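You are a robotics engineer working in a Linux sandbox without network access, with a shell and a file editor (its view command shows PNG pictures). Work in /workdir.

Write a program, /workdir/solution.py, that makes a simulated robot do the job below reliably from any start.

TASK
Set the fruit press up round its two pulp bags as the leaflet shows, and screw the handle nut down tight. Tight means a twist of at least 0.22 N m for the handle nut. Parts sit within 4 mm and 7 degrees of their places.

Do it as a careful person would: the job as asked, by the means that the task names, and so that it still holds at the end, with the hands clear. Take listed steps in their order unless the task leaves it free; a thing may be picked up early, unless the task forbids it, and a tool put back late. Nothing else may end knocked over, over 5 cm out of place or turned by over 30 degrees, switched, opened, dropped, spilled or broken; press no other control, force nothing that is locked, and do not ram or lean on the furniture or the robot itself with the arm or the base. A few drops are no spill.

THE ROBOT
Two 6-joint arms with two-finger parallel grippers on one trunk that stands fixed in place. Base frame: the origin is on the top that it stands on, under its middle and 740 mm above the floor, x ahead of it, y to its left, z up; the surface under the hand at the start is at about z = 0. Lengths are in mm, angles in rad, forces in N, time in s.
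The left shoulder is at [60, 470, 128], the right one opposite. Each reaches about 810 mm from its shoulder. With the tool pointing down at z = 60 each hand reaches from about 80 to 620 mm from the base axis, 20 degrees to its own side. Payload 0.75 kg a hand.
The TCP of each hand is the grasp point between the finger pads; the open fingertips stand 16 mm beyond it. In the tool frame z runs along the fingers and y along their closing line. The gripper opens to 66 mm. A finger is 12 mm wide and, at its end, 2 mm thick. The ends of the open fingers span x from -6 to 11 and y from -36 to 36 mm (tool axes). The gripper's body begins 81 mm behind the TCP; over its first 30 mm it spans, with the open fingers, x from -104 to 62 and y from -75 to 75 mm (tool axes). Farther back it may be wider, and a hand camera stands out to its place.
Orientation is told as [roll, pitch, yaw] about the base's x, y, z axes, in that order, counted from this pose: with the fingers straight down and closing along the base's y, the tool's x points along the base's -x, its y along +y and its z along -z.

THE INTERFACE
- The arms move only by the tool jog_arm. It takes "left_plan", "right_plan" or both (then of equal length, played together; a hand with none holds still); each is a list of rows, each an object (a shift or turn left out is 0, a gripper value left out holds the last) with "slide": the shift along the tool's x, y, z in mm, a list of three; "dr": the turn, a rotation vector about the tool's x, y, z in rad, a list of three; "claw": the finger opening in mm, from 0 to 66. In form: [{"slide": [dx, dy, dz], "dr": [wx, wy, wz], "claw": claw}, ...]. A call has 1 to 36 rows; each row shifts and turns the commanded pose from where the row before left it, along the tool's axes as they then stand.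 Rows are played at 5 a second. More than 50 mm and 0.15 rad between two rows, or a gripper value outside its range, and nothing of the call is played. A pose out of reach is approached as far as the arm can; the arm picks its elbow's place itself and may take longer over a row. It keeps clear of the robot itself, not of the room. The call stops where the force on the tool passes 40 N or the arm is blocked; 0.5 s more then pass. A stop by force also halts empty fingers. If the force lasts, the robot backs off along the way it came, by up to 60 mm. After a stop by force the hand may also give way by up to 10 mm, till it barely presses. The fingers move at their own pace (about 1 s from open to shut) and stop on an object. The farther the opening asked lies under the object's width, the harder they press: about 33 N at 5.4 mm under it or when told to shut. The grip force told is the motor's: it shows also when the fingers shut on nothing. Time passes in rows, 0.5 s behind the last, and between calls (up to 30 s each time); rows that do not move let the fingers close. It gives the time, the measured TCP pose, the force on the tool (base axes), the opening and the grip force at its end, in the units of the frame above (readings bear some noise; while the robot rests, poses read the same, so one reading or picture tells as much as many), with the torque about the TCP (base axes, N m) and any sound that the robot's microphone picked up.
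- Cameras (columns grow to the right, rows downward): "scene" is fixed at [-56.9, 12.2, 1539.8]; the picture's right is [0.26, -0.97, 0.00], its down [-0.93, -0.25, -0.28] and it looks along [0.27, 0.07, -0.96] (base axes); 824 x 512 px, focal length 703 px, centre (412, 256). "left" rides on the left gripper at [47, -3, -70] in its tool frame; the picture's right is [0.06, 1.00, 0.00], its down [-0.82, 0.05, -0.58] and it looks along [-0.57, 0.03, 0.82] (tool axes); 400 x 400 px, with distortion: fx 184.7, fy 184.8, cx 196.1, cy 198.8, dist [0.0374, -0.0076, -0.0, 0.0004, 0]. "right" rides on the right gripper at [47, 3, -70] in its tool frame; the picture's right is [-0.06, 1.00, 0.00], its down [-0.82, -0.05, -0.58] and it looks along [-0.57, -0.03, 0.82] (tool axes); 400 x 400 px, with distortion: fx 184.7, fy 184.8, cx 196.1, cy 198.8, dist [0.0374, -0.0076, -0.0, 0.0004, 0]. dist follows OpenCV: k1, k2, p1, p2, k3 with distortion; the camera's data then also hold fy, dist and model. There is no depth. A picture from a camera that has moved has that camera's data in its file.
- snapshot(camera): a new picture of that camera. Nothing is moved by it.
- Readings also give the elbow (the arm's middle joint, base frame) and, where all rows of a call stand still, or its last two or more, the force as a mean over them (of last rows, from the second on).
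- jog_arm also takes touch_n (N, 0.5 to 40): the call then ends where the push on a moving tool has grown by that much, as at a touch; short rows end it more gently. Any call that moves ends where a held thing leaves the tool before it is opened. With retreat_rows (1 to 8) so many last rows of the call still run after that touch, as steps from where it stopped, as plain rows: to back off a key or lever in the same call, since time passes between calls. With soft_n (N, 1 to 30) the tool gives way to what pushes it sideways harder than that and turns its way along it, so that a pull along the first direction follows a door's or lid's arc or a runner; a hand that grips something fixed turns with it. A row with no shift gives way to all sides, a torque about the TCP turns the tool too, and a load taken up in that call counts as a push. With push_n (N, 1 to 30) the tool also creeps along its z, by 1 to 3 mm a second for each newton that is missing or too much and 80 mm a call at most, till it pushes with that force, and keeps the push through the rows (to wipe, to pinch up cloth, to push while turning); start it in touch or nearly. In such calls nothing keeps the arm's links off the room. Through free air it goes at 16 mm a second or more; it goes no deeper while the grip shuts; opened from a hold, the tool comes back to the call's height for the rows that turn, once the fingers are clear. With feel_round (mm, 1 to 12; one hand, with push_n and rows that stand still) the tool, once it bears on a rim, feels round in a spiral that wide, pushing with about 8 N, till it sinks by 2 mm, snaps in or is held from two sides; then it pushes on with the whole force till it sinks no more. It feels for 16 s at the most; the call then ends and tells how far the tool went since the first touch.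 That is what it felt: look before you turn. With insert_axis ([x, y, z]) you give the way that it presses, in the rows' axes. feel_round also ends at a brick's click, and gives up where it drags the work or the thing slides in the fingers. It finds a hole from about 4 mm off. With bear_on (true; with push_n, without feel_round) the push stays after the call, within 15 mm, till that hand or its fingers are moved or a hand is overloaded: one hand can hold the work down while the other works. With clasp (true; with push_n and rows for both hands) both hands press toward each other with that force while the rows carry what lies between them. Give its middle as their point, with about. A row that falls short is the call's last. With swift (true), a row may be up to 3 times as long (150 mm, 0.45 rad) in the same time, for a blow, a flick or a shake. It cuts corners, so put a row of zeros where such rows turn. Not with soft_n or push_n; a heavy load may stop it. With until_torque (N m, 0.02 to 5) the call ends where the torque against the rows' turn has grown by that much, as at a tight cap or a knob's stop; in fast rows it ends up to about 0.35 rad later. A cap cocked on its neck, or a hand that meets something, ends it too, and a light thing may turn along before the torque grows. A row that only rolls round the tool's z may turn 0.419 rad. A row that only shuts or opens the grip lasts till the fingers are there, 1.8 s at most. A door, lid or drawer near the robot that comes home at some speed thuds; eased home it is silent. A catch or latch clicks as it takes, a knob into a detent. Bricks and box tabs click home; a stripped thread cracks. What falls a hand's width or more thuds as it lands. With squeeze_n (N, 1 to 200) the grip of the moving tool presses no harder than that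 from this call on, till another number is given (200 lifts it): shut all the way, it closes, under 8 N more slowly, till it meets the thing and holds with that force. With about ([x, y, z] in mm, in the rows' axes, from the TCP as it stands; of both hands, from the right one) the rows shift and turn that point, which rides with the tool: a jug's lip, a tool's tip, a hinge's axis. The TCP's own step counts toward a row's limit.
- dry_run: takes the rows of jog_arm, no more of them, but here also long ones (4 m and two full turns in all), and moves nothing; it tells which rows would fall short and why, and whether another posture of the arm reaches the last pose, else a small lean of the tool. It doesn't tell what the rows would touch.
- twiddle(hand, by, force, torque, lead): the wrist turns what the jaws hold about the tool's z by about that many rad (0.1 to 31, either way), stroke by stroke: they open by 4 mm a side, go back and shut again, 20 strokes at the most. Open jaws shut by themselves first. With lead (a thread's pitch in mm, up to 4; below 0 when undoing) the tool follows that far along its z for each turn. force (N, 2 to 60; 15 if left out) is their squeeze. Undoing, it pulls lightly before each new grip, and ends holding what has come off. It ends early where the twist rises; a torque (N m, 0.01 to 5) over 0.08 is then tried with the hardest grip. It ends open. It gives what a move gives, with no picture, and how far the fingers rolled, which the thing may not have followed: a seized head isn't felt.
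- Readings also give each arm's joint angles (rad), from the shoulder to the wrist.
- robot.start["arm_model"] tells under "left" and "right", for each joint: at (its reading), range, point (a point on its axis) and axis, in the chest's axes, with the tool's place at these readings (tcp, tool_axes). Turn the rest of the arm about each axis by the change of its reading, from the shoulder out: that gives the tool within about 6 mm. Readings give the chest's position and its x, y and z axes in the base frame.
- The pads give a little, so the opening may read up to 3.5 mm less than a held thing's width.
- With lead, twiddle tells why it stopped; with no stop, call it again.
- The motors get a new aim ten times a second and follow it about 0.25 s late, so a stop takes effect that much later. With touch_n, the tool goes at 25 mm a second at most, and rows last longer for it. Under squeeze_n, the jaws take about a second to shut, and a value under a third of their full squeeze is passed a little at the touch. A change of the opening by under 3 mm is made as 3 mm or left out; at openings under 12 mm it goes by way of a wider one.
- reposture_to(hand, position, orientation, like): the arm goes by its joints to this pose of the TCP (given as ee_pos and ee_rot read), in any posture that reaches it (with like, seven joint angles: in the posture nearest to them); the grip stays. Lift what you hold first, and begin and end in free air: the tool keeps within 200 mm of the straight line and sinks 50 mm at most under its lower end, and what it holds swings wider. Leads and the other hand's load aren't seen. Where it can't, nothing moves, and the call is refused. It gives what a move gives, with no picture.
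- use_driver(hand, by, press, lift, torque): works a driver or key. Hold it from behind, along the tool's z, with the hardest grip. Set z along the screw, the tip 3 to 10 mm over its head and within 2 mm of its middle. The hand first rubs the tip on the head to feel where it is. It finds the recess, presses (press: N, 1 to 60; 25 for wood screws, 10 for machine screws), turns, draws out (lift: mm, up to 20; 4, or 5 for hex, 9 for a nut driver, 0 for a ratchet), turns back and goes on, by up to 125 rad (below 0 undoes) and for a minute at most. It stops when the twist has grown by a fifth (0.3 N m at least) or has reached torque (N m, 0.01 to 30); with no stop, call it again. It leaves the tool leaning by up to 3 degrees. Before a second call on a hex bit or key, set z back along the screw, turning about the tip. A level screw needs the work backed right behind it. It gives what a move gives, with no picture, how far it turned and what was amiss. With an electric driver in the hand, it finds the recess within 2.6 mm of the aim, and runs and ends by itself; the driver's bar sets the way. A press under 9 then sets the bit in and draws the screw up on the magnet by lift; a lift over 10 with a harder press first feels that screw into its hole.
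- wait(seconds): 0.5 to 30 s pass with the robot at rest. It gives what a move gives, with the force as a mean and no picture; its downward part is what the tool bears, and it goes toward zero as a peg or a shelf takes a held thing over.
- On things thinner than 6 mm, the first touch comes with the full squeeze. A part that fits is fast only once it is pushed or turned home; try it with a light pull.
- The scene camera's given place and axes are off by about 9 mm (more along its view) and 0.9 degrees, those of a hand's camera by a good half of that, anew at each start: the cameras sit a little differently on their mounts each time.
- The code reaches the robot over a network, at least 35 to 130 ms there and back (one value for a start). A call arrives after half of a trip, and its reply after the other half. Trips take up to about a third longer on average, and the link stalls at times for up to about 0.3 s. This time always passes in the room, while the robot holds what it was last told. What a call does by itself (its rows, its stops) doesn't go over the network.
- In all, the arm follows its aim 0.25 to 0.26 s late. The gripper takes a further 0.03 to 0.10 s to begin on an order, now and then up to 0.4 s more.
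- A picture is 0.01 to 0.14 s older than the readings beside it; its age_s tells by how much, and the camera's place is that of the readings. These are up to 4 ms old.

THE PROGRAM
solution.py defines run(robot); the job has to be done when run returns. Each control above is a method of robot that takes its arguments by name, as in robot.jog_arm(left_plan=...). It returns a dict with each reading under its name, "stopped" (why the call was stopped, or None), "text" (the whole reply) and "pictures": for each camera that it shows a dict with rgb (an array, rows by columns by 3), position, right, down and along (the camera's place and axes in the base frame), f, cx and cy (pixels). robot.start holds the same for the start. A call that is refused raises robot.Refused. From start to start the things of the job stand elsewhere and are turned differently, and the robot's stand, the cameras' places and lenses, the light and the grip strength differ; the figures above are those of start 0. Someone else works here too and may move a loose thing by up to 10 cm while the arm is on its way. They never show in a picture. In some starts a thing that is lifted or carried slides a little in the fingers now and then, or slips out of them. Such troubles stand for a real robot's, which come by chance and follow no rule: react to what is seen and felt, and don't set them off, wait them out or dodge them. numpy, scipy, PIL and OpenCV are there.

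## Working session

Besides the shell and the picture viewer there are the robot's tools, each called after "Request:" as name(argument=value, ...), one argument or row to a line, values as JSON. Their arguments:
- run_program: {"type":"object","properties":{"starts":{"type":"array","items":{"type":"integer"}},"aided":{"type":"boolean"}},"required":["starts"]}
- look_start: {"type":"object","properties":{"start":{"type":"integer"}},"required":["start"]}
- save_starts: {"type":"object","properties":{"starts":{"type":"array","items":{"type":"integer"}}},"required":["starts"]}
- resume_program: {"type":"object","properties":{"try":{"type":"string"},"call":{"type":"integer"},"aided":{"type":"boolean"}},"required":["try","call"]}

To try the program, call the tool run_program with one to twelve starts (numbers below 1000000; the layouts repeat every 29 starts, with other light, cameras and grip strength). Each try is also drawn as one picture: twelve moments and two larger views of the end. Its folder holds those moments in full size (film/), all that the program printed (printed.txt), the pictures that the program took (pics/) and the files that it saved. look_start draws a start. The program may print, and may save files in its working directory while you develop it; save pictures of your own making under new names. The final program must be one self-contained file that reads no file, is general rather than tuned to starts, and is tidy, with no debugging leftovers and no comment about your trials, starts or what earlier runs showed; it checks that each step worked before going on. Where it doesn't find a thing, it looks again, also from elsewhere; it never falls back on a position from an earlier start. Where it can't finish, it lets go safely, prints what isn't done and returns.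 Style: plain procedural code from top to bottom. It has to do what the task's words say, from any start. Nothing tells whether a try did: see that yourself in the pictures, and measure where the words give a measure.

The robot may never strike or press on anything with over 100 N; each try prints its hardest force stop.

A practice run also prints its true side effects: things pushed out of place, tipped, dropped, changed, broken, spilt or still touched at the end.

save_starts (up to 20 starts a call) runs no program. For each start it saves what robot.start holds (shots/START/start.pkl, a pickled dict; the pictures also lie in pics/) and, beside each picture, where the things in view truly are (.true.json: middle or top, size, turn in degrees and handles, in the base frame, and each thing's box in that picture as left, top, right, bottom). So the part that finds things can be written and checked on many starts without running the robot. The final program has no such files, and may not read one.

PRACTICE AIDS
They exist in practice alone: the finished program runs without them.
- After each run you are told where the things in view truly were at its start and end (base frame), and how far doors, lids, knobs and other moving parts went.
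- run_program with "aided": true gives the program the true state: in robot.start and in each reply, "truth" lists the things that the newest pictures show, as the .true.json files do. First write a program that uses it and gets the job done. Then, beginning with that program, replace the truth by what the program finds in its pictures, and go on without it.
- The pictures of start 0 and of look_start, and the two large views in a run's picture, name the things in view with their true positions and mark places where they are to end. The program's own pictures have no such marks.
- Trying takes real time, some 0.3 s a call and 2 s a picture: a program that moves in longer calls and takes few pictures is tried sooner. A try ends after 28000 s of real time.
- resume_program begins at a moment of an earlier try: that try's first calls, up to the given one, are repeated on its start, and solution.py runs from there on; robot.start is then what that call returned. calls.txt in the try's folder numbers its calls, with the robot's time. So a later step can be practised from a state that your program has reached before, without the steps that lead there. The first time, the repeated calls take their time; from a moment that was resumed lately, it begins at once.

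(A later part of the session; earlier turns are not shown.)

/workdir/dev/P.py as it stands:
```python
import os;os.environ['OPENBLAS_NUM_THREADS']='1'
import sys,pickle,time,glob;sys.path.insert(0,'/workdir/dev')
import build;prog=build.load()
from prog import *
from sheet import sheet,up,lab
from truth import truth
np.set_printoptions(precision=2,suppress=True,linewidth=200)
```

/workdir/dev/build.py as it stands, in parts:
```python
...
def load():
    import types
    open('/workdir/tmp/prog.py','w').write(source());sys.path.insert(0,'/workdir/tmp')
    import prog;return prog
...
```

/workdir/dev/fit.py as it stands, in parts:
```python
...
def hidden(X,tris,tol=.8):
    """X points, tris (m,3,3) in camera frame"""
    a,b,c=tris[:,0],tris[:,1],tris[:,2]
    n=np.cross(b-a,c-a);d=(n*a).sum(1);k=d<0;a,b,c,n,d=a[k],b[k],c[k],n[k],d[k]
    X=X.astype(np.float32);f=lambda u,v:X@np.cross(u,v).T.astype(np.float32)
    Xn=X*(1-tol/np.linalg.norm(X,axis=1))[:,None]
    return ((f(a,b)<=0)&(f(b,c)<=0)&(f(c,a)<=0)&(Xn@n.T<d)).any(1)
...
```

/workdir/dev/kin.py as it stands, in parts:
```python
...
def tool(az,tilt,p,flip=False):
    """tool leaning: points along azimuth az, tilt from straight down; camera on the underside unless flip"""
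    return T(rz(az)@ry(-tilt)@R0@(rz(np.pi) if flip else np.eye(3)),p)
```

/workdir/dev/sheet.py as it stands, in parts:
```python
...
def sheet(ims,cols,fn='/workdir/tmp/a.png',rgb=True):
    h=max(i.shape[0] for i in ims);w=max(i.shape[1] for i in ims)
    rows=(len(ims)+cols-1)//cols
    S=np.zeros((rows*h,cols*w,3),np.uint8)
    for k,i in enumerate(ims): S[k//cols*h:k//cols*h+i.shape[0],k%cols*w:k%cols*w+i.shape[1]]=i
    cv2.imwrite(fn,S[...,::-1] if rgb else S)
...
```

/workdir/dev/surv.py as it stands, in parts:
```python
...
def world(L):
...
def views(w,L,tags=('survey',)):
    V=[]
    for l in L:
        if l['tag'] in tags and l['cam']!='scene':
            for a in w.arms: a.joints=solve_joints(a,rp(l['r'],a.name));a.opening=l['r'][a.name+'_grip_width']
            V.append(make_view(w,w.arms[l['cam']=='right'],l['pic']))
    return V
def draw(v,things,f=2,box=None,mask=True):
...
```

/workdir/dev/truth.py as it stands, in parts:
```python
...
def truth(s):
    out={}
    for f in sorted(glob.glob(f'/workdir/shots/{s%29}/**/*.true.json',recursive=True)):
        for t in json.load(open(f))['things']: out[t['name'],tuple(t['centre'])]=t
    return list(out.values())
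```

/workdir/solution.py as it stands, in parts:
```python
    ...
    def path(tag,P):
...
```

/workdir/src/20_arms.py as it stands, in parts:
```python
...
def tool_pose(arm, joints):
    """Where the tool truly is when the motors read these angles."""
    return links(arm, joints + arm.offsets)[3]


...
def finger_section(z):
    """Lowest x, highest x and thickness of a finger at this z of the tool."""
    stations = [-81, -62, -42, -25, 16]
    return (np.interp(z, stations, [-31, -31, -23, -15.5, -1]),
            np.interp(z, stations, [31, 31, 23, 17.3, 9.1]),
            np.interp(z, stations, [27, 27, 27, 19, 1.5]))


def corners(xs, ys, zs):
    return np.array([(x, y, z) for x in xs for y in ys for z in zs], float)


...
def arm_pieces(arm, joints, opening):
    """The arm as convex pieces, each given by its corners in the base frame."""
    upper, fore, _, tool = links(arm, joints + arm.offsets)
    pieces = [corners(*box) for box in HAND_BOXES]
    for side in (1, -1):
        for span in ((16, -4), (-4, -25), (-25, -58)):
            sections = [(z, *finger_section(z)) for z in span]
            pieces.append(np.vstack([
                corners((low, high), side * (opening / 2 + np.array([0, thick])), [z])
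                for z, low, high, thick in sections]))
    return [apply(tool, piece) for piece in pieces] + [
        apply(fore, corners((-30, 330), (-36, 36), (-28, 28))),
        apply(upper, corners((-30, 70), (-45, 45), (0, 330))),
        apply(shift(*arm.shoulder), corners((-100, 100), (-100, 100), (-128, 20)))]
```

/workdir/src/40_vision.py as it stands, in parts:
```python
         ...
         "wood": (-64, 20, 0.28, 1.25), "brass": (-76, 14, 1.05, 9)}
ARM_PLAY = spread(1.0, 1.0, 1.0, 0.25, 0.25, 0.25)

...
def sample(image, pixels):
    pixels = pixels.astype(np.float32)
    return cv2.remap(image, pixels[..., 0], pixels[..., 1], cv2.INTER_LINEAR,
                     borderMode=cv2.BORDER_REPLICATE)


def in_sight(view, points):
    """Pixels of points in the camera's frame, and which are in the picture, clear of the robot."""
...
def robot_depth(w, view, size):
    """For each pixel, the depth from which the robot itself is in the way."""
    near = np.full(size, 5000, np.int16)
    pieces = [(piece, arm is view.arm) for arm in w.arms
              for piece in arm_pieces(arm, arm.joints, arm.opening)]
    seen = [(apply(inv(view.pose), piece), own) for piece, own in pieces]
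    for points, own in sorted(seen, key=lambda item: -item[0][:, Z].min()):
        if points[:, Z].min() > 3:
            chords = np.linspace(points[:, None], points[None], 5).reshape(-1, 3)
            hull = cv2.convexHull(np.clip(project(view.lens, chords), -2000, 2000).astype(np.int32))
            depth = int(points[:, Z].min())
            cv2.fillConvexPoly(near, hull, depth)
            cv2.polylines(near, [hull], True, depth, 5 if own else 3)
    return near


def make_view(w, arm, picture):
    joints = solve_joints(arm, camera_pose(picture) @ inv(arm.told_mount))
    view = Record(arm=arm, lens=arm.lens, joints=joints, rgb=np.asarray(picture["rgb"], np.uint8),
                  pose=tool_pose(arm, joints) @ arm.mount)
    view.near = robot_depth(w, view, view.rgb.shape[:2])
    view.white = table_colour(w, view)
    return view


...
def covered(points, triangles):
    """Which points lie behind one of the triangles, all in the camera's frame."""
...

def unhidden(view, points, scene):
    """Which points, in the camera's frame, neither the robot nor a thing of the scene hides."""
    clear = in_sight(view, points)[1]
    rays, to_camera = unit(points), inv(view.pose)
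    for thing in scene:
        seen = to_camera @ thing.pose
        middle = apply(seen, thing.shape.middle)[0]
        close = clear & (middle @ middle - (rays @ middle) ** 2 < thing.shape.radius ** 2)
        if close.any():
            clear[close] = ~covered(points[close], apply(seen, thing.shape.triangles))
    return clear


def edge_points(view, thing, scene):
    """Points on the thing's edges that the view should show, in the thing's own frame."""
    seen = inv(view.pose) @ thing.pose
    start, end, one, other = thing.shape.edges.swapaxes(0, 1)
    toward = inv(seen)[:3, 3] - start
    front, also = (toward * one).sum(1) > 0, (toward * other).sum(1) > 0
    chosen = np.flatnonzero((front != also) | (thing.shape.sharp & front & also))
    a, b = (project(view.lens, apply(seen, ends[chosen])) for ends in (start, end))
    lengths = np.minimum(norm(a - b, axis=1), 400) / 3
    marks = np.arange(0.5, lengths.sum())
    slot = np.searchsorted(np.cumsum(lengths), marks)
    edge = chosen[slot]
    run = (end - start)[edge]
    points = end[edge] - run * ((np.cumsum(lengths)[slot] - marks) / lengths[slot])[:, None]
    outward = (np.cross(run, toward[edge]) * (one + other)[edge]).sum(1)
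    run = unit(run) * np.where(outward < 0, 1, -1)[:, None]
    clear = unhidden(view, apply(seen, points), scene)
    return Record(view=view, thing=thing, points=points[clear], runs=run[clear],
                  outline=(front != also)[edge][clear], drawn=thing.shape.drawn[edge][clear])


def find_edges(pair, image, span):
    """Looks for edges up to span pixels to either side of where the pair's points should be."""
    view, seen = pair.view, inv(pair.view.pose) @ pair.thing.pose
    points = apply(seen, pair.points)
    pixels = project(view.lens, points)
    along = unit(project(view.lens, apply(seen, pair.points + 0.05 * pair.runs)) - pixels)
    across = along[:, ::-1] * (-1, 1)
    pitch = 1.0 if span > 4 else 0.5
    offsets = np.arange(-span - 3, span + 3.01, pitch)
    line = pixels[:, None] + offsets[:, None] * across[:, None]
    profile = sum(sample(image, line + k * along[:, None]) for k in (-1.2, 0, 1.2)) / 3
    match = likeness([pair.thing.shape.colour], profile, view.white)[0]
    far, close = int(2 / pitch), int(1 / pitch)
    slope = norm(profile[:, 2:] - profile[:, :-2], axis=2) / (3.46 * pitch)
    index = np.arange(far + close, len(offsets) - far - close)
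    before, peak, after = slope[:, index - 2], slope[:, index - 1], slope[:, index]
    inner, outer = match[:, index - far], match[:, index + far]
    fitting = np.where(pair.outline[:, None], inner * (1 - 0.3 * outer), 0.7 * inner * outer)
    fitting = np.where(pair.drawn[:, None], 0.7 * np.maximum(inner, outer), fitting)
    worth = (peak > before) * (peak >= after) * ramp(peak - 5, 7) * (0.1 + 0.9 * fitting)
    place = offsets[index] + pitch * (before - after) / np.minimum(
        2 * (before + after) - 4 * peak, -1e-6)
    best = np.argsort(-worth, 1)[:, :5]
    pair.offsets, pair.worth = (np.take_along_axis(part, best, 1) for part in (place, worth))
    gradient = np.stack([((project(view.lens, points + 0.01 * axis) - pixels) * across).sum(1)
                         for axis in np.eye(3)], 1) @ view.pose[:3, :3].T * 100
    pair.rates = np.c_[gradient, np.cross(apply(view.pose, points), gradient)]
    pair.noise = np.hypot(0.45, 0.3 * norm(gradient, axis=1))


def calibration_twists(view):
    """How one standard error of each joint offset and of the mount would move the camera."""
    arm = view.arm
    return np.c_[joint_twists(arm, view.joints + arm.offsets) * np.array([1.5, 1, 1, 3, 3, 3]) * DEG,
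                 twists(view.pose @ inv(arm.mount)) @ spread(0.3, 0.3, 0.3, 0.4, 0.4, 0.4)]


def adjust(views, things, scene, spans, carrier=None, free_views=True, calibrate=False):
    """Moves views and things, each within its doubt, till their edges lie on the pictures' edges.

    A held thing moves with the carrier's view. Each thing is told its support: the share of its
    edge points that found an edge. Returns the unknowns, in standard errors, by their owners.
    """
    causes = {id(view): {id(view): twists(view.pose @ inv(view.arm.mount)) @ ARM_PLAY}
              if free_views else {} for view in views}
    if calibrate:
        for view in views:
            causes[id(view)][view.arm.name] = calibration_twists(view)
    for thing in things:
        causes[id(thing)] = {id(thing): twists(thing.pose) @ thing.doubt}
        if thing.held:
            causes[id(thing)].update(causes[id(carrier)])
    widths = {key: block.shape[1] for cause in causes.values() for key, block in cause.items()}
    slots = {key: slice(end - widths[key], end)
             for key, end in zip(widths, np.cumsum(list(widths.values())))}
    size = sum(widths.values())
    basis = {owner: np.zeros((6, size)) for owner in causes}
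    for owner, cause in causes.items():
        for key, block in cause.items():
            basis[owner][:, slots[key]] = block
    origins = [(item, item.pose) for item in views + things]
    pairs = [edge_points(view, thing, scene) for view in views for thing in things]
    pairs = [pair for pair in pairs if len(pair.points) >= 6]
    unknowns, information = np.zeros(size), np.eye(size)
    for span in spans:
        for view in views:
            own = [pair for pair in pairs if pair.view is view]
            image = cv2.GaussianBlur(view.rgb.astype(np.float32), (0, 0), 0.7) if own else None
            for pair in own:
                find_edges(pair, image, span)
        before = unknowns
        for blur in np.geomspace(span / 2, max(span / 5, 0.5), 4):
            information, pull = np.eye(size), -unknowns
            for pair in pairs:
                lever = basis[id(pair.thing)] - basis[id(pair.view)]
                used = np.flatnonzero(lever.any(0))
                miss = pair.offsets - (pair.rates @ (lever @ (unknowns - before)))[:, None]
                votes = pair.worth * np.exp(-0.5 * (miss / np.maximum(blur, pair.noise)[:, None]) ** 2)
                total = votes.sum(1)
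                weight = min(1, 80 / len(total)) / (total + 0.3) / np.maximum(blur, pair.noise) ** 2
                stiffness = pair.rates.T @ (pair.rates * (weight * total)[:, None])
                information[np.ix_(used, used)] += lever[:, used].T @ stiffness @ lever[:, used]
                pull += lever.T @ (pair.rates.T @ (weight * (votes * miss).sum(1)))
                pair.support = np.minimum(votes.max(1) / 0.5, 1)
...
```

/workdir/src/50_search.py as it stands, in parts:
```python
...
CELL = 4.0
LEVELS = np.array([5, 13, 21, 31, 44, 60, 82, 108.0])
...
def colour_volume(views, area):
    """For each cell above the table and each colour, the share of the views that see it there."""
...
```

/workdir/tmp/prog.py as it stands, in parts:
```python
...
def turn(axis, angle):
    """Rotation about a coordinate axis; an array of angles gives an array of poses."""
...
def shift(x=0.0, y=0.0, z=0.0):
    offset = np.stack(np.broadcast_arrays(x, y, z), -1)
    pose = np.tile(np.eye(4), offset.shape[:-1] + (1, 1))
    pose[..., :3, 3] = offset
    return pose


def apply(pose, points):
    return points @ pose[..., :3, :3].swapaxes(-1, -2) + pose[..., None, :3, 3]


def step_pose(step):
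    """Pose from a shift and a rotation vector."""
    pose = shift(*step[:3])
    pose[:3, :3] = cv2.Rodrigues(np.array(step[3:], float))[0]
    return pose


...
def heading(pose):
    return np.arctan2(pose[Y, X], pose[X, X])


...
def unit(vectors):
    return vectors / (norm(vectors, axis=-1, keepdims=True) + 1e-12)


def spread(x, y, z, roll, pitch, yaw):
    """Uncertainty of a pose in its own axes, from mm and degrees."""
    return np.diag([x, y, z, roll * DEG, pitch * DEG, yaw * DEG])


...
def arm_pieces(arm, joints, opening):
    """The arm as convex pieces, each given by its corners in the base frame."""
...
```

View /workdir/tmp/a.png

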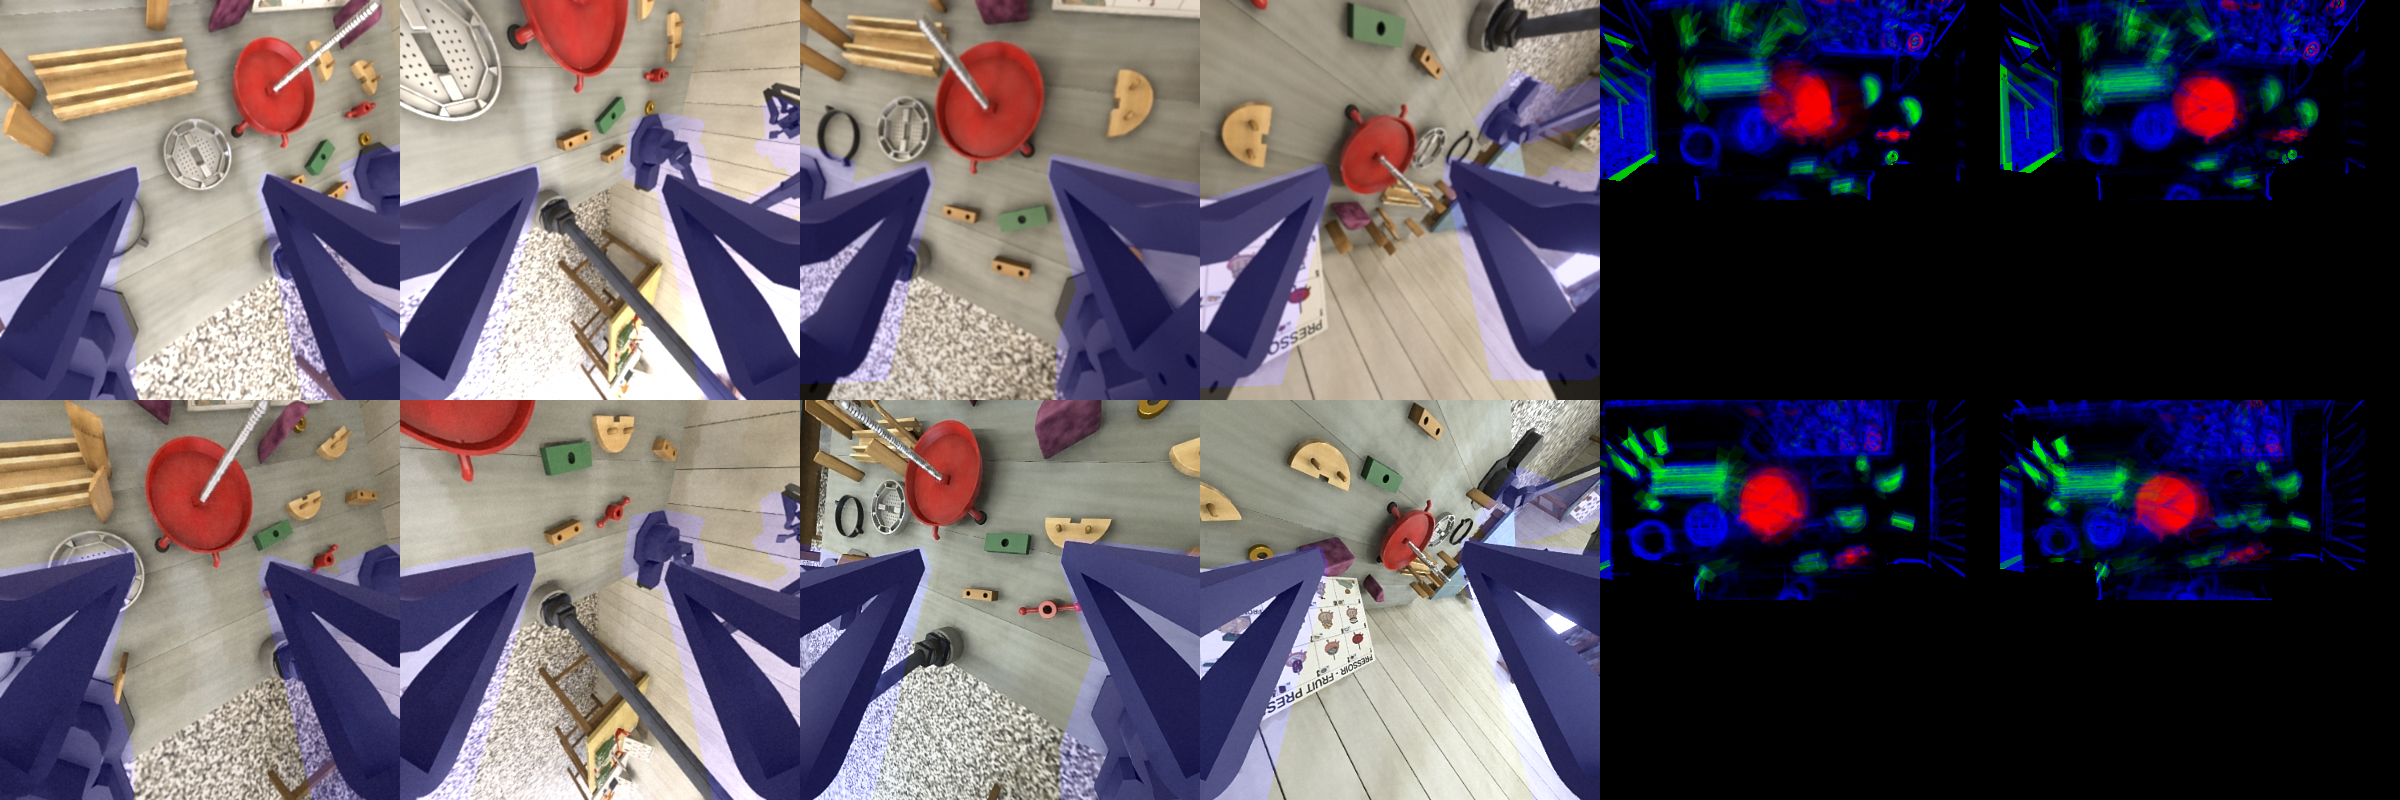

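```bash
cd /workdir && python - <<'E'
import re
f='src/40_vision.py';s=open(f).read()
s=s.replace('''        if points[:, Z].min() > 3:
            chords = np.linspace(points[:, None], points[None], 5).reshape(-1, 3)
            hull''','''        chords = np.linspace(points[:, None], points[None], 7).reshape(-1, 3)
        chords = chords[chords[:, Z] > 3]
        if len(chords):
            hull''').replace("depth = int(points[:, Z].min())","depth = int(chords[:, Z].min())")
s=s.replace('''    view = Record(arm=arm, lens=arm.lens, joints=joints, rgb=np.asarray(picture["rgb"], np.uint8),
                  pose=tool_pose(arm, joints) @ arm.mount)''','''    view = Record(arm=arm, lens=arm.lens, joints=joints, pose=tool_pose(arm, joints) @ arm.mount,
                  rgb=cv2.GaussianBlur(np.asarray(picture["rgb"], np.uint8), (0, 0), 0.6))''')
s=s.replace("def find_edges(pair, image, span)","def find_edges(pair, span)").replace("profile = sum(sample(image, line + k * along[:, None]) for k in (-1.2, 0, 1.2)) / 3","profile = sum(sample(view.rgb, line + k * along[:, None]) / np.float32(3) for k in (-1.2, 0, 1.2))")
s=s.replace('''        for view in views:
            own = [pair for pair in pairs if pair.view is view]
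            image = cv2.GaussianBlur(view.rgb.astype(np.float32), (0, 0), 0.7) if own else None
            for pair in own:
                find_edges(pair, image, span)
''','''        for pair in pairs:
            find_edges(pair, span)
''')
open(f,'w').write(s)
f='src/20_arms.py';s=open(f).read()
s=s.replace('''        for span in ((16, -4), (-4, -25), (-25, -58)):
            sections = [(z, *finger_section(z)) for z in span]
            pieces.append(np.vstack([
                corners((low, high), side * (opening / 2 + np.array([0, thick])), [z])
                for z, low, high, thick in sections]))
''','''        for span in ((16, -4), (-4, -25), (-25, -42), (-42, -66)):
            pieces.append(np.vstack([
                corners((low, high), side * (opening / 2 + np.array([inner, outer])), [z])
                for z, (low, high, inner, outer) in zip(span, map(finger_section, span))]))
''').replace('''    """Lowest x, highest x and thickness of a finger at this z of the tool."""
    stations = [-81, -62, -42, -25, 16]
    return (np.interp(z, stations, [-31, -31, -23, -15.5, -1]),
            np.interp(z, stations, [31, 31, 23, 17.3, 9.1]),
            np.interp(z, stations, [27, 27, 27, 19, 1.5]))''','''    """A finger's extent at this z of the tool: from and to along x, and outward from its pad."""
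    return [np.interp(z, [-62, -42, -25, -4, 16], values) for values in (
        [-31, -23, -15.5, -8, -1], [31, 23, 17.3, 13.1, 9.1], [4, 4, 2, 0, 0],
        [27, 27, 19, 10, 1.5])]''')
open(f,'w').write(s)
f='src/50_search.py';s=open(f).read()
s=s.replace("image = cv2.GaussianBlur(view.rgb.astype(np.float32), (0, 0), 0.7)","image = view.rgb.astype(np.float32)")
s+='''def template(shape, pose):
    """What the colour volume should hold round a thing: weights, level by level, summing to 0."""
    half = int((shape.radius + norm(shape.middle[:2])) / CELL) + 6
    cells = np.stack(np.meshgrid(*[np.arange(-half, half + 1) * CELL] * 2, indexing="ij"), -1)
    skin = apply(pose, shape.skin)
    size = int(half * CELL + 260) // 2
    share = np.zeros((len(LEVELS),) + cells.shape[:2], np.float32)
    for slant in arc(0.8, np.pi * 5 / 6, 6):
        shadow = np.zeros((2 * size, 2 * size), np.float32)
        spots = np.round((skin[:, :2] - skin[:, 2:] * slant) / 2).astype(int) + size
        shadow[spots[:, Y], spots[:, X]] = 1
        shadow = cv2.morphologyEx(shadow, cv2.MORPH_CLOSE, np.ones((3, 3)))
        share += [sample(shadow, (cells - z * slant) / 2 + size) / 6 for z in LEVELS]
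    core = share ** 4
    around = cv2.dilate((core.max(0) > 0.5).astype(np.uint8), np.ones((9, 9)))
    halo = (1 - share) ** 4 * around * (LEVELS < skin[:, Z].max() + 30)[:, None, None]
    return core / core.sum() - halo / halo.sum()


def candidates(volume, shape, poses, count):
    """The places where the volume looks most like the thing in one of these poses, best first."""
    shares = np.ascontiguousarray(np.moveaxis(volume.shares[shape.colour], -1, 0))
    scores = np.array([sum(cv2.filter2D(level, -1, weights, borderType=cv2.BORDER_CONSTANT)
                           for level, weights in zip(shares, template(shape, pose)) if weights.any())
                       for pose in poses])
    best = scores.max(0)
    peaks = np.argwhere((best == cv2.dilate(best, np.ones((9, 9)))) & (best > 0.1))
    peaks = peaks[np.argsort(-best[tuple(peaks.T)])[:count]]
    return [(best[i, j], shift(volume.xs[i], volume.ys[j]) @ poses[scores[:, i, j].argmax()])
            for i, j in peaks]


def make_thing(w, kind, pose, doubt):
    return Record(kind=kind, shape=w.shapes[kind], pose=pose, doubt=doubt, held=False,
                  placed=False, support=0.0, points_seen=0)


def recalibrate(w, views, things, spans):
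    """Fits the arms' joint offsets and camera mounts so that all views agree on the things."""
    fit = adjust(views, things, things, spans, calibrate=True)
    for arm in w.arms:
        error = fit.unknowns[fit.slots[arm.name]]
        arm.offsets = arm.offsets + JOINT_DOUBT * error[:6]
        arm.mount = step_pose(MOUNT_DOUBT @ error[6:]) @ arm.mount
    for view in views:
        view.fitted, view.pose = view.pose, tool_pose(view.arm, view.joints) @ view.arm.mount
    return fit


'''
open(f,'w').write(s)
f='src/40_vision.py';s=open(f).read()
s=s.replace("* np.array([1.5, 1, 1, 3, 3, 3]) * DEG,","* JOINT_DOUBT,").replace("spread(0.3, 0.3, 0.3, 0.4, 0.4, 0.4)]","MOUNT_DOUBT]")
s=s.replace("ARM_PLAY =","JOINT_DOUBT = np.array([1.5, 1, 1, 3, 3, 3]) * DEG\nMOUNT_DOUBT = spread(0.3, 0.3, 0.3, 0.4, 0.4, 0.4)\nARM_PLAY =")
open(f,'w').write(s)
E
cat > tmp/u1.py <<'E'
import sys;sys.path.insert(0,'dev')
from surv import *
ims=[]
for s in (21,9,2,17,7,5):
    L=pickle.load(open(f'runs/009_start{s}/log.pkl','rb'));w=world(L);V=views(w,L)
    t=time.time();vol=colour_volume(V,((150,600),(-300,300)));c=candidates(vol,w.shapes['base'],turn(Z,np.arange(0,360,30)*DEG),2);print(s,[(a.round(2),p[:2,3],round(heading(p)/DEG)) for a,p in c],truth(s)[0]['centre'],truth(s)[0]['yaw'])
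    b=make_thing(w,'base',c[0][1],spread(15,15,.01,.01,.01,.01))
    for sp in ((30,20,12),(12,8,5),(5,3)): recalibrate(w,V,[b],sp);print('  ',b.pose[:3,3],b.support.round(2),[a.offsets/DEG for a in w.arms])
    tr=[]
    for y in range(0,360,15):
        t2=make_thing(w,'base',b.pose@turn(Z,y*DEG),spread(1,1,.01,.01,.01,8));adjust(V,[t2],[t2],(6,3),free_views=False);tr.append(t2)
    print([round(float(x.support),2) for x in tr]);b=max(tr,key=lambda x:x.support);b.doubt=spread(5,5,.01,.01,.01,3)
    for sp in ((5,3),(3,2)): recalibrate(w,V,[b],sp);print('  ',b.pose[:3,3],heading(b.pose)/DEG,b.support.round(2),[a.offsets/DEG for a in w.arms])
    print(time.time()-t)
    pickle.dump((w,V,b),open(f'tmp/cal{s}.pkl','wb'))
    if s==21: ims+=[draw(V[i],[b],1.5) for i in (0,4,11,19)]
sheet(ims,4)
E
python tmp/u1.py
```

```text
21 [(np.float32(0.16), array([398., -96.]), 120)] [390.0, -114.0, 124.0] -90.0
   [ 397.84 -108.05   -0.  ] 0.73 [array([0., 0., 0., 0., 0., 0.]), array([ 0.54, -0.22, -0.25, -2.37,  1.44,  1.08])]
   [ 392.98 -112.94   -0.  ] 0.57 [array([0., 0., 0., 0., 0., 0.]), array([ 0.34, -0.23, -0.44, -2.83,  2.6 ,  1.01])]
   [ 389.47 -112.61   -0.  ] 0.52 [array([0., 0., 0., 0., 0., 0.]), array([ 0.5 , -0.27, -0.53, -2.97,  3.07,  1.01])]
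[0.5, 0.57, 0.57, 0.55, 0.67, 0.64, 0.56, 0.55, 0.51, 0.54, 0.57, 0.51, 0.54, 0.59, 0.5, 0.59, 0.58, 0.59, 0.6, 0.57, 0.61, 0.52, 0.48, 0.57]
   [ 390.49 -112.06    0.  ] 179.3028114803813 0.67 [array([0., 0., 0., 0., 0., 0.]), array([ 0.53, -0.07, -0.35, -2.66,  2.61,  0.91])]
   [ 390.77 -111.57    0.  ] 178.45302750538553 0.65 [array([0., 0., 0., 0., 0., 0.]), array([ 0.65,  0.04, -0.25, -2.57,  2.35,  0.9 ])]
1.3602676391601562
9 [(np.float32(0.51), array([410.,  76.]), 180)] [400.0, 92.0, 124.0] -91.0
   [441.32  95.83  -0.  ] 0.56 [array([-3.54, -0.89, -2.02, -0.53,  0.67, -2.33]), array([-4.03, -1.07, -1.33,  5.22, -0.64, -0.17])]
   [452.13 101.45  -0.  ] 0.39 [array([-4.79, -0.95, -2.01, -0.25,  0.12, -2.22]), array([-4.86, -1.18, -0.95,  6.02, -1.53,  0.14])]
   [448.44  96.77   0.  ] 0.34 [array([-4.1 , -0.92, -1.87, -0.22, -0.14, -2.11]), array([-4.63, -0.6 , -1.  ,  5.89, -1.4 ,  0.14])]
[0.28, 0.28, 0.27, 0.28, 0.29, 0.29, 0.28, 0.28, 0.27, 0.28, 0.27, 0.29, 0.3, 0.3, 0.29, 0.28, 0.27, 0.27, 0.27, 0.28, 0.29, 0.29, 0.29, 0.29]
   [443.21  91.89   0.  ] 9.722068019535357 0.39 [array([-3.25, -0.9 , -1.87, -0.36, -0.12, -2.06]), array([-4.51,  0.37, -1.36,  5.97, -0.97, -0.01])]
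   [441.38  90.94   0.  ] 7.940071536593109 0.38 [array([-2.98, -0.77, -1.78, -0.39, -0.23, -2.03]), array([-4.62,  0.54, -1.48,  6.06, -0.65, -0.11])]
2.7805252075195312
2 [(np.float32(0.57), array([362.,  28.]), 0)] [369.0, 54.0, 124.0] -94.0
   [419.51  53.79  -0.  ] 0.58 [array([-2.96, -0.88, -2.1 , -2.69, -1.73, -4.23]), array([-3.7 , -0.95, -0.88,  1.4 , -2.59, -0.07])]
   [422.1   48.07  -0.  ] 0.41 [array([-3.07, -0.71, -2.55, -1.84, -2.15, -4.25]), array([-3.76, -0.61, -0.48,  1.3 , -3.15,  0.45])]
   [416.17  43.8   -0.  ] 0.37 [array([-2.14, -0.31, -2.94, -2.11, -1.98, -4.22]), array([-3.49,  0.24, -0.75,  1.28, -2.7 ,  0.37])]
[0.33, 0.32, 0.31, 0.31, 0.3, 0.3, 0.3, 0.32, 0.32, 0.31, 0.31, 0.31, 0.31, 0.31, 0.3, 0.32, 0.32, 0.31, 0.31, 0.3, 0.3, 0.3, 0.31, 0.33]
   [415.96  44.24  -0.  ] 1.0531874083216868 0.39 [array([-2.01, -0.23, -3.03, -2.27, -1.95, -4.14]), array([-3.46,  0.52, -0.9 ,  1.32, -2.67,  0.44])]
   [415.17  44.46  -0.  ] 0.8018531059695626 0.36 [array([-1.89, -0.36, -2.7 , -2.26, -2.33, -4.06]), array([-3.39,  0.66, -1.1 ,  1.26, -2.52,  0.41])]
2.6124722957611084
17 [(np.float32(0.33), array([386., -24.]), -120)] [321.0, -11.0, 124.0] -90.0
   [391.05 -16.75  -0.  ] 0.17 [array([ 0.78, -0.25, -0.09, -0.72,  0.05, -2.27]), array([0., 0., 0., 0., 0., 0.])]
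   [394.17 -11.12  -0.  ] 0.09 [array([ 0.74, -0.35, -0.13, -1.21,  0.39, -2.19]), array([0., 0., 0., 0., 0., 0.])]
   [394.1 -10.2  -0. ] 0.08 [array([ 0.49, -0.66, -0.4 , -1.46,  1.07, -2.38]), array([0., 0., 0., 0., 0., 0.])]
[0.09, 0.09, 0.08, 0.08, 0.08, 0.09, 0.09, 0.09, 0.09, 0.09, 0.08, 0.07, 0.08, 0.08, 0.08, 0.08, 0.09, 0.09, 0.08, 0.09, 0.08, 0.08, 0.08, 0.08]
   [394.32 -10.66   0.  ] 0.8709246032076199 0.09 [array([ 0.32, -0.65, -0.26, -1.29,  0.77, -2.45]), array([0., 0., 0., 0., 0., 0.])]
   [393.91 -10.06   0.  ] -0.4965690159661849 0.09 [array([-0.02, -0.55, -0.21, -0.95,  0.53, -2.57]), array([0., 0., 0., 0., 0., 0.])]
1.4126217365264893
7 [(np.float32(0.56), array([418.,  92.]), 0)] [410.0, 93.0, 124.0] -84.0
   [442.88 108.86  -0.  ] 0.59 [array([-4.64, -0.66, -0.53, -0.39,  1.38, -2.13]), array([-1.79, -0.65, -1.11,  0.25,  0.41, -0.55])]
   [449.96 122.97  -0.  ] 0.4 [array([-6.34, -0.19, -0.68, -0.43,  1.52, -2.18]), array([-2.26, -0.71, -1.76,  0.98,  0.38, -0.64])]
   [453.01 128.49  -0.  ] 0.35 [array([-6.7 ,  0.47, -1.3 , -0.66,  1.75, -2.37]), array([-2.51, -0.31, -2.31,  1.39,  0.52, -0.64])]
[0.29, 0.29, 0.28, 0.28, 0.27, 0.27, 0.27, 0.27, 0.28, 0.29, 0.28, 0.28, 0.27, 0.27, 0.28, 0.28, 0.29, 0.29, 0.28, 0.27, 0.26, 0.27, 0.27, 0.28]
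   [456.05 131.14   0.  ] 12.759305241128063 0.37 [array([-7.  ,  0.65, -1.26, -0.63,  1.58, -2.3 ]), array([-2.65,  0.29, -2.99,  1.62,  0.65, -0.62])]
   [457.04 133.69   0.  ] 13.341532910544274 0.35 [array([-7.25,  0.51, -0.81, -0.56,  1.26, -2.28]), array([-2.76,  0.54, -3.33,  1.86,  0.82, -0.53])]
2.510671377182007
5 [(np.float32(0.3), array([366., 160.]), -90)] [394.0, 109.0, 124.0] -88.0
   [375.09 158.82  -0.  ] 0.59 [array([ 0.44, -0.34, -0.15,  0.38, -1.69, -5.02]), array([-0.43, -0.51, -0.15,  0.76,  0.22, -2.33])]
   [382.05 163.14  -0.  ] 0.47 [array([ 0.99, -1.01, -0.64,  3.11, -4.38, -9.58]), array([-1.58, -1.22, -0.48,  0.91, -0.11, -3.14])]
   [388.58 162.84  -0.  ] 0.39 [array([  0.56,  -1.34,  -0.88,   4.09,  -5.14, -10.59]), array([-2.19, -2.06, -1.03,  0.39,  0.18, -3.65])]
[0.4, 0.39, 0.34, 0.34, 0.35, 0.37, 0.37, 0.37, 0.39, 0.35, 0.37, 0.37, 0.35, 0.37, 0.38, 0.34, 0.37, 0.38, 0.34, 0.35, 0.35, 0.36, 0.38, 0.42]
   [388.69 163.18  -0.  ] -105.87672034950097 0.44 [array([  0.1 ,  -1.76,  -1.18,   4.16,  -3.85, -10.7 ]), array([-2.8 , -2.63, -1.5 ,  0.27,  0.58, -4.37])]
   [387.69 162.26  -0.  ] -104.47570698713828 0.44 [array([ -0.51,  -1.58,  -1.12,   5.37,  -3.86, -11.24]), array([-3.18, -3.06, -1.91,  0.13,  1.34, -4.81])]
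1.4021425247192383
```

```bash
cd /workdir && python - <<'E'
f='src/40_vision.py';s=open(f).read()
a=s.index('def unhidden(');b=s.index('def edge_points(')
s=s[:a]+'''def hidden(view, points, scene):
    """Which points, in the camera's frame, lie behind a thing of the scene."""
    behind = np.zeros(len(points), bool)
    rays, to_camera = unit(points), inv(view.pose)
    for thing in scene:
        seen = to_camera @ thing.pose
        middle = apply(seen, thing.shape.middle)[0]
        close = ~behind & (middle @ middle - (rays @ middle) ** 2 < thing.shape.radius ** 2)
        if close.any():
            behind[close] = covered(points[close], apply(seen, thing.shape.triangles))
    return behind


'''+s[b:]
s=s.replace('''    clear = unhidden(view, apply(seen, points), scene)
    return Record(view=view, thing=thing, points=points[clear], runs=run[clear],
                  outline=(front != also)[edge][clear], drawn=thing.shape.drawn[edge][clear])
''','''    clear = in_sight(view, apply(seen, points))[1]
    clear[clear] = ~hidden(view, apply(seen, points[clear]), scene)
    points, run, edge = points[clear], run[clear], edge[clear]
    rays = unit(apply(seen, points))
    beside = 2000 * (rays + 0.012 * unit(np.cross(rays, run @ seen[:3, :3].T)))
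    alike = [item for item in scene if item.shape.colour == thing.shape.colour]
    stark = (front != also)[edge] & ~hidden(view, beside, alike) & (thing.shape.colour != "grey")
    return Record(view=view, thing=thing, points=points, runs=run, stark=stark,
                  drawn=thing.shape.drawn[edge])
''')
s=s.replace('''    fitting = np.where(pair.outline[:, None], inner * (1 - 0.3 * outer), 0.7 * inner * outer)
    fitting = np.where(pair.drawn[:, None], 0.7 * np.maximum(inner, outer), fitting)
''','''    fitting = np.where(pair.stark[:, None], inner * (1 - 0.8 * outer), 0.6 * inner * (1 + outer) / 2)
    fitting = np.where(pair.drawn[:, None], 0.6 * np.maximum(inner, outer), fitting)
''')
s=s.replace('''    pieces = [(piece, arm is view.arm) for arm in w.arms
              for piece in arm_pieces(arm, arm.joints, arm.opening)]
''','''    pieces = [(piece, arm is view.arm) for arm in w.arms for piece in
              arm_pieces(arm, arm.joints, arm.opening)[len(HAND_BOXES) * (arm is view.arm):]]
''')
s=s.replace("(0.1 + 0.9 * fitting)","(0.04 + 0.96 * fitting)")
open(f,'w').write(s)
E
sed -i 's/for sp in ((30,20,12),(12,8,5),(5,3))/for sp in ((30,20),(16,10),(8,5),(5,3))/' tmp/u1.py; python tmp/u1.py
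```

```text
21 [(np.float32(0.57), array([ 394., -100.]), 0)] [390.0, -114.0, 124.0] -90.0
   [ 423.61 -131.04   -0.  ] 0.58 [array([-1.71, -1.17, -0.32,  0.44, -1.69, -4.4 ]), array([-4.57, -0.97, -1.28, -1.41,  3.27,  0.1 ])]
   [ 433.94 -145.03   -0.  ] 0.45 [array([-2.15, -1.37, -0.9 ,  1.11, -2.  , -4.47]), array([-6.35, -0.46, -1.55, -1.55,  3.43, -0.19])]
   [ 432.71 -159.36   -0.  ] 0.35 [array([-1.76, -1.1 , -1.28,  1.77, -2.33, -4.21]), array([-7.23,  0.48, -1.39, -1.88,  3.99,  0.07])]
   [ 438.77 -164.49   -0.  ] 0.32 [array([-2.02, -0.47, -1.85,  2.06, -2.45, -4.19]), array([-8.18,  0.85, -1.33, -1.81,  3.64,  0.11])]
[0.26, 0.25, 0.24, 0.24, 0.24, 0.25, 0.25, 0.25, 0.26, 0.25, 0.24, 0.25, 0.25, 0.25, 0.25, 0.26, 0.26, 0.25, 0.24, 0.24, 0.25, 0.25, 0.26, 0.26]
   [ 441.36 -166.26   -0.  ] -13.183520632227502 0.33 [array([-2.05, -0.03, -2.38,  2.  , -2.31, -4.02]), array([-8.52,  1.04, -1.59, -1.81,  3.76,  0.1 ])]
   [ 441.63 -167.79   -0.  ] -12.93725662657445 0.31 [array([-1.92,  0.24, -2.64,  1.96, -2.35, -3.99]), array([-8.67,  0.73, -1.23, -1.82,  3.6 ,  0.23])]
3.10768723487854
9 [(np.float32(0.5), array([410.,  76.]), 180)] [400.0, 92.0, 124.0] -91.0
   [441.9  101.23  -0.  ] 0.56 [array([-4.23, -0.85, -1.64, -0.45,  0.99, -2.3 ]), array([-3.75, -1.36, -1.4 ,  5.18, -0.71, -0.33])]
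   [454.81 108.55  -0.  ] 0.45 [array([-6.43, -1.07, -2.31,  0.16,  1.39, -2.57]), array([-5.57, -1.36, -1.57,  6.79, -0.88, -0.02])]
   [466.78 116.91  -0.  ] 0.3 [array([-8.57, -1.46, -2.2 ,  0.81,  1.26, -2.65]), array([-6.57, -0.95, -2.17,  7.79, -0.95,  0.13])]
   [474.58 123.58  -0.  ] 0.26 [array([-9.75, -1.76, -2.07,  0.95,  1.09, -2.58]), array([-7.17, -0.29, -3.07,  8.4 , -0.76,  0.16])]
[0.22, 0.22, 0.22, 0.22, 0.23, 0.23, 0.23, 0.22, 0.22, 0.22, 0.22, 0.23, 0.23, 0.23, 0.23, 0.22, 0.22, 0.22, 0.22, 0.22, 0.23, 0.23, 0.23, 0.23]
   [476.95 126.43  -0.  ] 14.430998828756458 0.28 [array([-10.22,  -1.94,  -1.88,   1.03,   1.  ,  -2.55]), array([-7.26,  0.32, -3.75,  8.6 , -0.62,  0.15])]
   [478.39 129.29  -0.  ] 14.825257316119343 0.25 [array([-10.47,  -2.21,  -1.64,   0.92,   0.9 ,  -2.49]), array([-7.42,  0.77, -4.25,  8.86, -0.41,  0.13])]
3.142662286758423
2 [(np.float32(0.56), array([362.,  28.]), 0)] [369.0, 54.0, 124.0] -94.0
   [417.62  56.18  -0.  ] 0.6 [array([-3.02, -0.81, -1.98, -2.85, -1.39, -4.41]), array([-3.6 , -1.08, -1.17,  1.36, -2.25, -0.15])]
   [429.62  56.25  -0.  ] 0.46 [array([-4.16, -0.8 , -2.71, -2.11, -1.54, -4.75]), array([-4.55, -1.07, -1.21,  1.77, -2.78,  0.17])]
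   [428.3   49.09  -0.  ] 0.33 [array([-4.13, -0.51, -3.46, -1.46, -1.15, -4.75]), array([-4.32, -1.2 , -0.6 ,  1.25, -3.1 ,  0.44])]
   [421.78  41.84  -0.  ] 0.27 [array([-3.45, -0.27, -3.67, -1.08, -1.02, -4.69]), array([-3.95, -0.9 , -0.2 ,  0.96, -2.94,  0.45])]
[0.23, 0.22, 0.21, 0.21, 0.21, 0.21, 0.21, 0.22, 0.23, 0.22, 0.22, 0.22, 0.22, 0.21, 0.21, 0.22, 0.22, 0.21, 0.21, 0.21, 0.21, 0.21, 0.22, 0.23]
   [420.3   39.57   0.  ] 0.23026894960209274 0.3 [array([-3.36, -0.13, -3.81, -0.82, -1.02, -4.77]), array([-4.05, -0.06, -0.47,  1.25, -2.72,  0.33])]
   [420.59  39.2    0.  ] -0.2878417822743654 0.28 [array([-3.51,  0.07, -4.17, -0.69, -0.74, -4.89]), array([-4.15,  0.36, -0.79,  1.32, -2.55,  0.27])]
3.1466221809387207
17 [(np.float32(0.62), array([322.,  -4.]), 0)] [321.0, -11.0, 124.0] -90.0
   [359.8  -10.22  -0.  ] 0.58 [array([-3.52, -0.89, -1.75,  0.72,  0.07,  0.98]), array([-3.43, -0.6 , -1.28, -0.33, -0.01,  2.14])]
   [376.96 -13.42  -0.  ] 0.44 [array([-5.48, -0.74, -2.79,  1.77,  0.18,  0.74]), array([-5.28, -0.64, -1.83, -0.01, -0.13,  2.12])]
   [390.13 -15.07  -0.  ] 0.32 [array([-6.92, -0.39, -3.4 ,  2.59,  0.08,  0.74]), array([-6.78, -0.76, -2.26,  0.49, -0.19,  2.13])]
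   [397.7  -16.12   0.  ] 0.27 [array([-7.76, -0.06, -3.82,  3.04,  0.15,  0.66]), array([-7.82, -0.62, -2.5 ,  0.88, -0.14,  2.2 ])]
[0.21, 0.21, 0.21, 0.2, 0.21, 0.21, 0.21, 0.21, 0.21, 0.21, 0.21, 0.21, 0.21, 0.21, 0.21, 0.21, 0.21, 0.21, 0.2, 0.2, 0.21, 0.2, 0.21, 0.21]
   [400.86 -16.82  -0.  ] -1.2890265339254219 0.27 [array([-8.17,  0.2 , -4.13,  3.33,  0.32,  0.63]), array([-8.34, -0.31, -2.89,  1.15,  0.17,  2.24])]
   [403.42 -16.97  -0.  ] -1.676979441850346 0.25 [array([-8.63,  0.41, -4.44,  3.6 ,  0.57,  0.56]), array([-8.76,  0.2 , -3.36,  1.44,  0.43,  2.17])]
2.875676155090332
7 [(np.float32(0.57), array([414.,  88.]), 0)] [410.0, 93.0, 124.0] -84.0
   [446.93 102.01   0.  ] 0.58 [array([-4.06, -0.93, -1.57, -0.71,  1.96, -2.11]), array([-2.3 , -0.78, -0.83,  0.1 ,  0.36, -0.74])]
   [459.9  109.41  -0.  ] 0.43 [array([-6.28, -1.1 , -2.46,  0.01,  2.63, -2.17]), array([-3.13, -0.61, -1.72,  0.44,  0.36, -0.82])]
   [467.14 111.82  -0.  ] 0.3 [array([-7.49, -1.37, -2.92,  0.59,  3.08, -2.03]), array([-3.77, -0.54, -2.06,  0.72,  0.46, -0.69])]
   [472.05 114.48  -0.  ] 0.25 [array([-8.27, -1.42, -3.06,  0.87,  3.19, -2.  ]), array([-4.24, -0.22, -2.53,  1.05,  0.65, -0.66])]
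[0.2, 0.19, 0.19, 0.19, 0.18, 0.18, 0.18, 0.19, 0.19, 0.2, 0.19, 0.18, 0.18, 0.18, 0.18, 0.19, 0.2, 0.19, 0.19, 0.19, 0.18, 0.19, 0.18, 0.19]
   [474.33 116.34   0.  ] 132.6014430940866 0.26 [array([-8.68, -1.46, -3.25,  0.92,  3.39, -1.99]), array([-4.6 ,  0.34, -3.05,  1.55,  0.81, -0.67])]
   [478.38 117.26   0.  ] 132.31542961824505 0.22 [array([-9.4 , -0.81, -3.88,  1.33,  3.64, -1.97]), array([-4.96,  0.54, -3.36,  1.8 ,  0.94, -0.54])]
3.11810040473938
5 [(np.float32(0.62), array([394., 132.]), 0)] [394.0, 109.0, 124.0] -88.0
   [441.13 112.76  -0.  ] 0.58 [array([-4.25, -1.15, -1.83,  1.68, -1.18,  1.61]), array([-2.13, -1.03, -0.25, -3.11, -1.25, -0.79])]
   [452.87 114.77  -0.  ] 0.44 [array([-5.89, -1.38, -2.79,  2.37, -0.77,  1.56]), array([-2.9 , -1.61, -0.27, -3.16, -1.52, -0.55])]
   [459.28 118.03  -0.  ] 0.29 [array([-6.77, -1.61, -3.04,  2.52, -0.7 ,  1.54]), array([-3.44, -2.04,  0.02, -2.7 , -1.78, -0.31])]
   [464.56 122.42  -0.  ] 0.24 [array([-7.43, -1.71, -3.22,  2.43, -0.6 ,  1.52]), array([-3.86, -1.82, -0.15, -2.08, -2.  , -0.29])]
[0.21, 0.21, 0.2, 0.2, 0.2, 0.2, 0.19, 0.2, 0.21, 0.21, 0.2, 0.2, 0.2, 0.2, 0.2, 0.2, 0.21, 0.2, 0.2, 0.2, 0.2, 0.2, 0.2, 0.2]
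   [467.88 125.16  -0.  ] 0.5810517363462956 0.24 [array([-7.93, -1.85, -3.14,  2.41, -0.62,  1.55]), array([-4.19, -1.52, -0.38, -1.65, -2.05, -0.38])]
   [472.52 126.95  -0.  ] 0.9310145495026174 0.22 [array([-8.29, -2.07, -2.89,  2.41, -1.03,  1.67]), array([-4.51, -1.29, -0.6 , -1.39, -2.13, -0.46])]
2.9758784770965576
```

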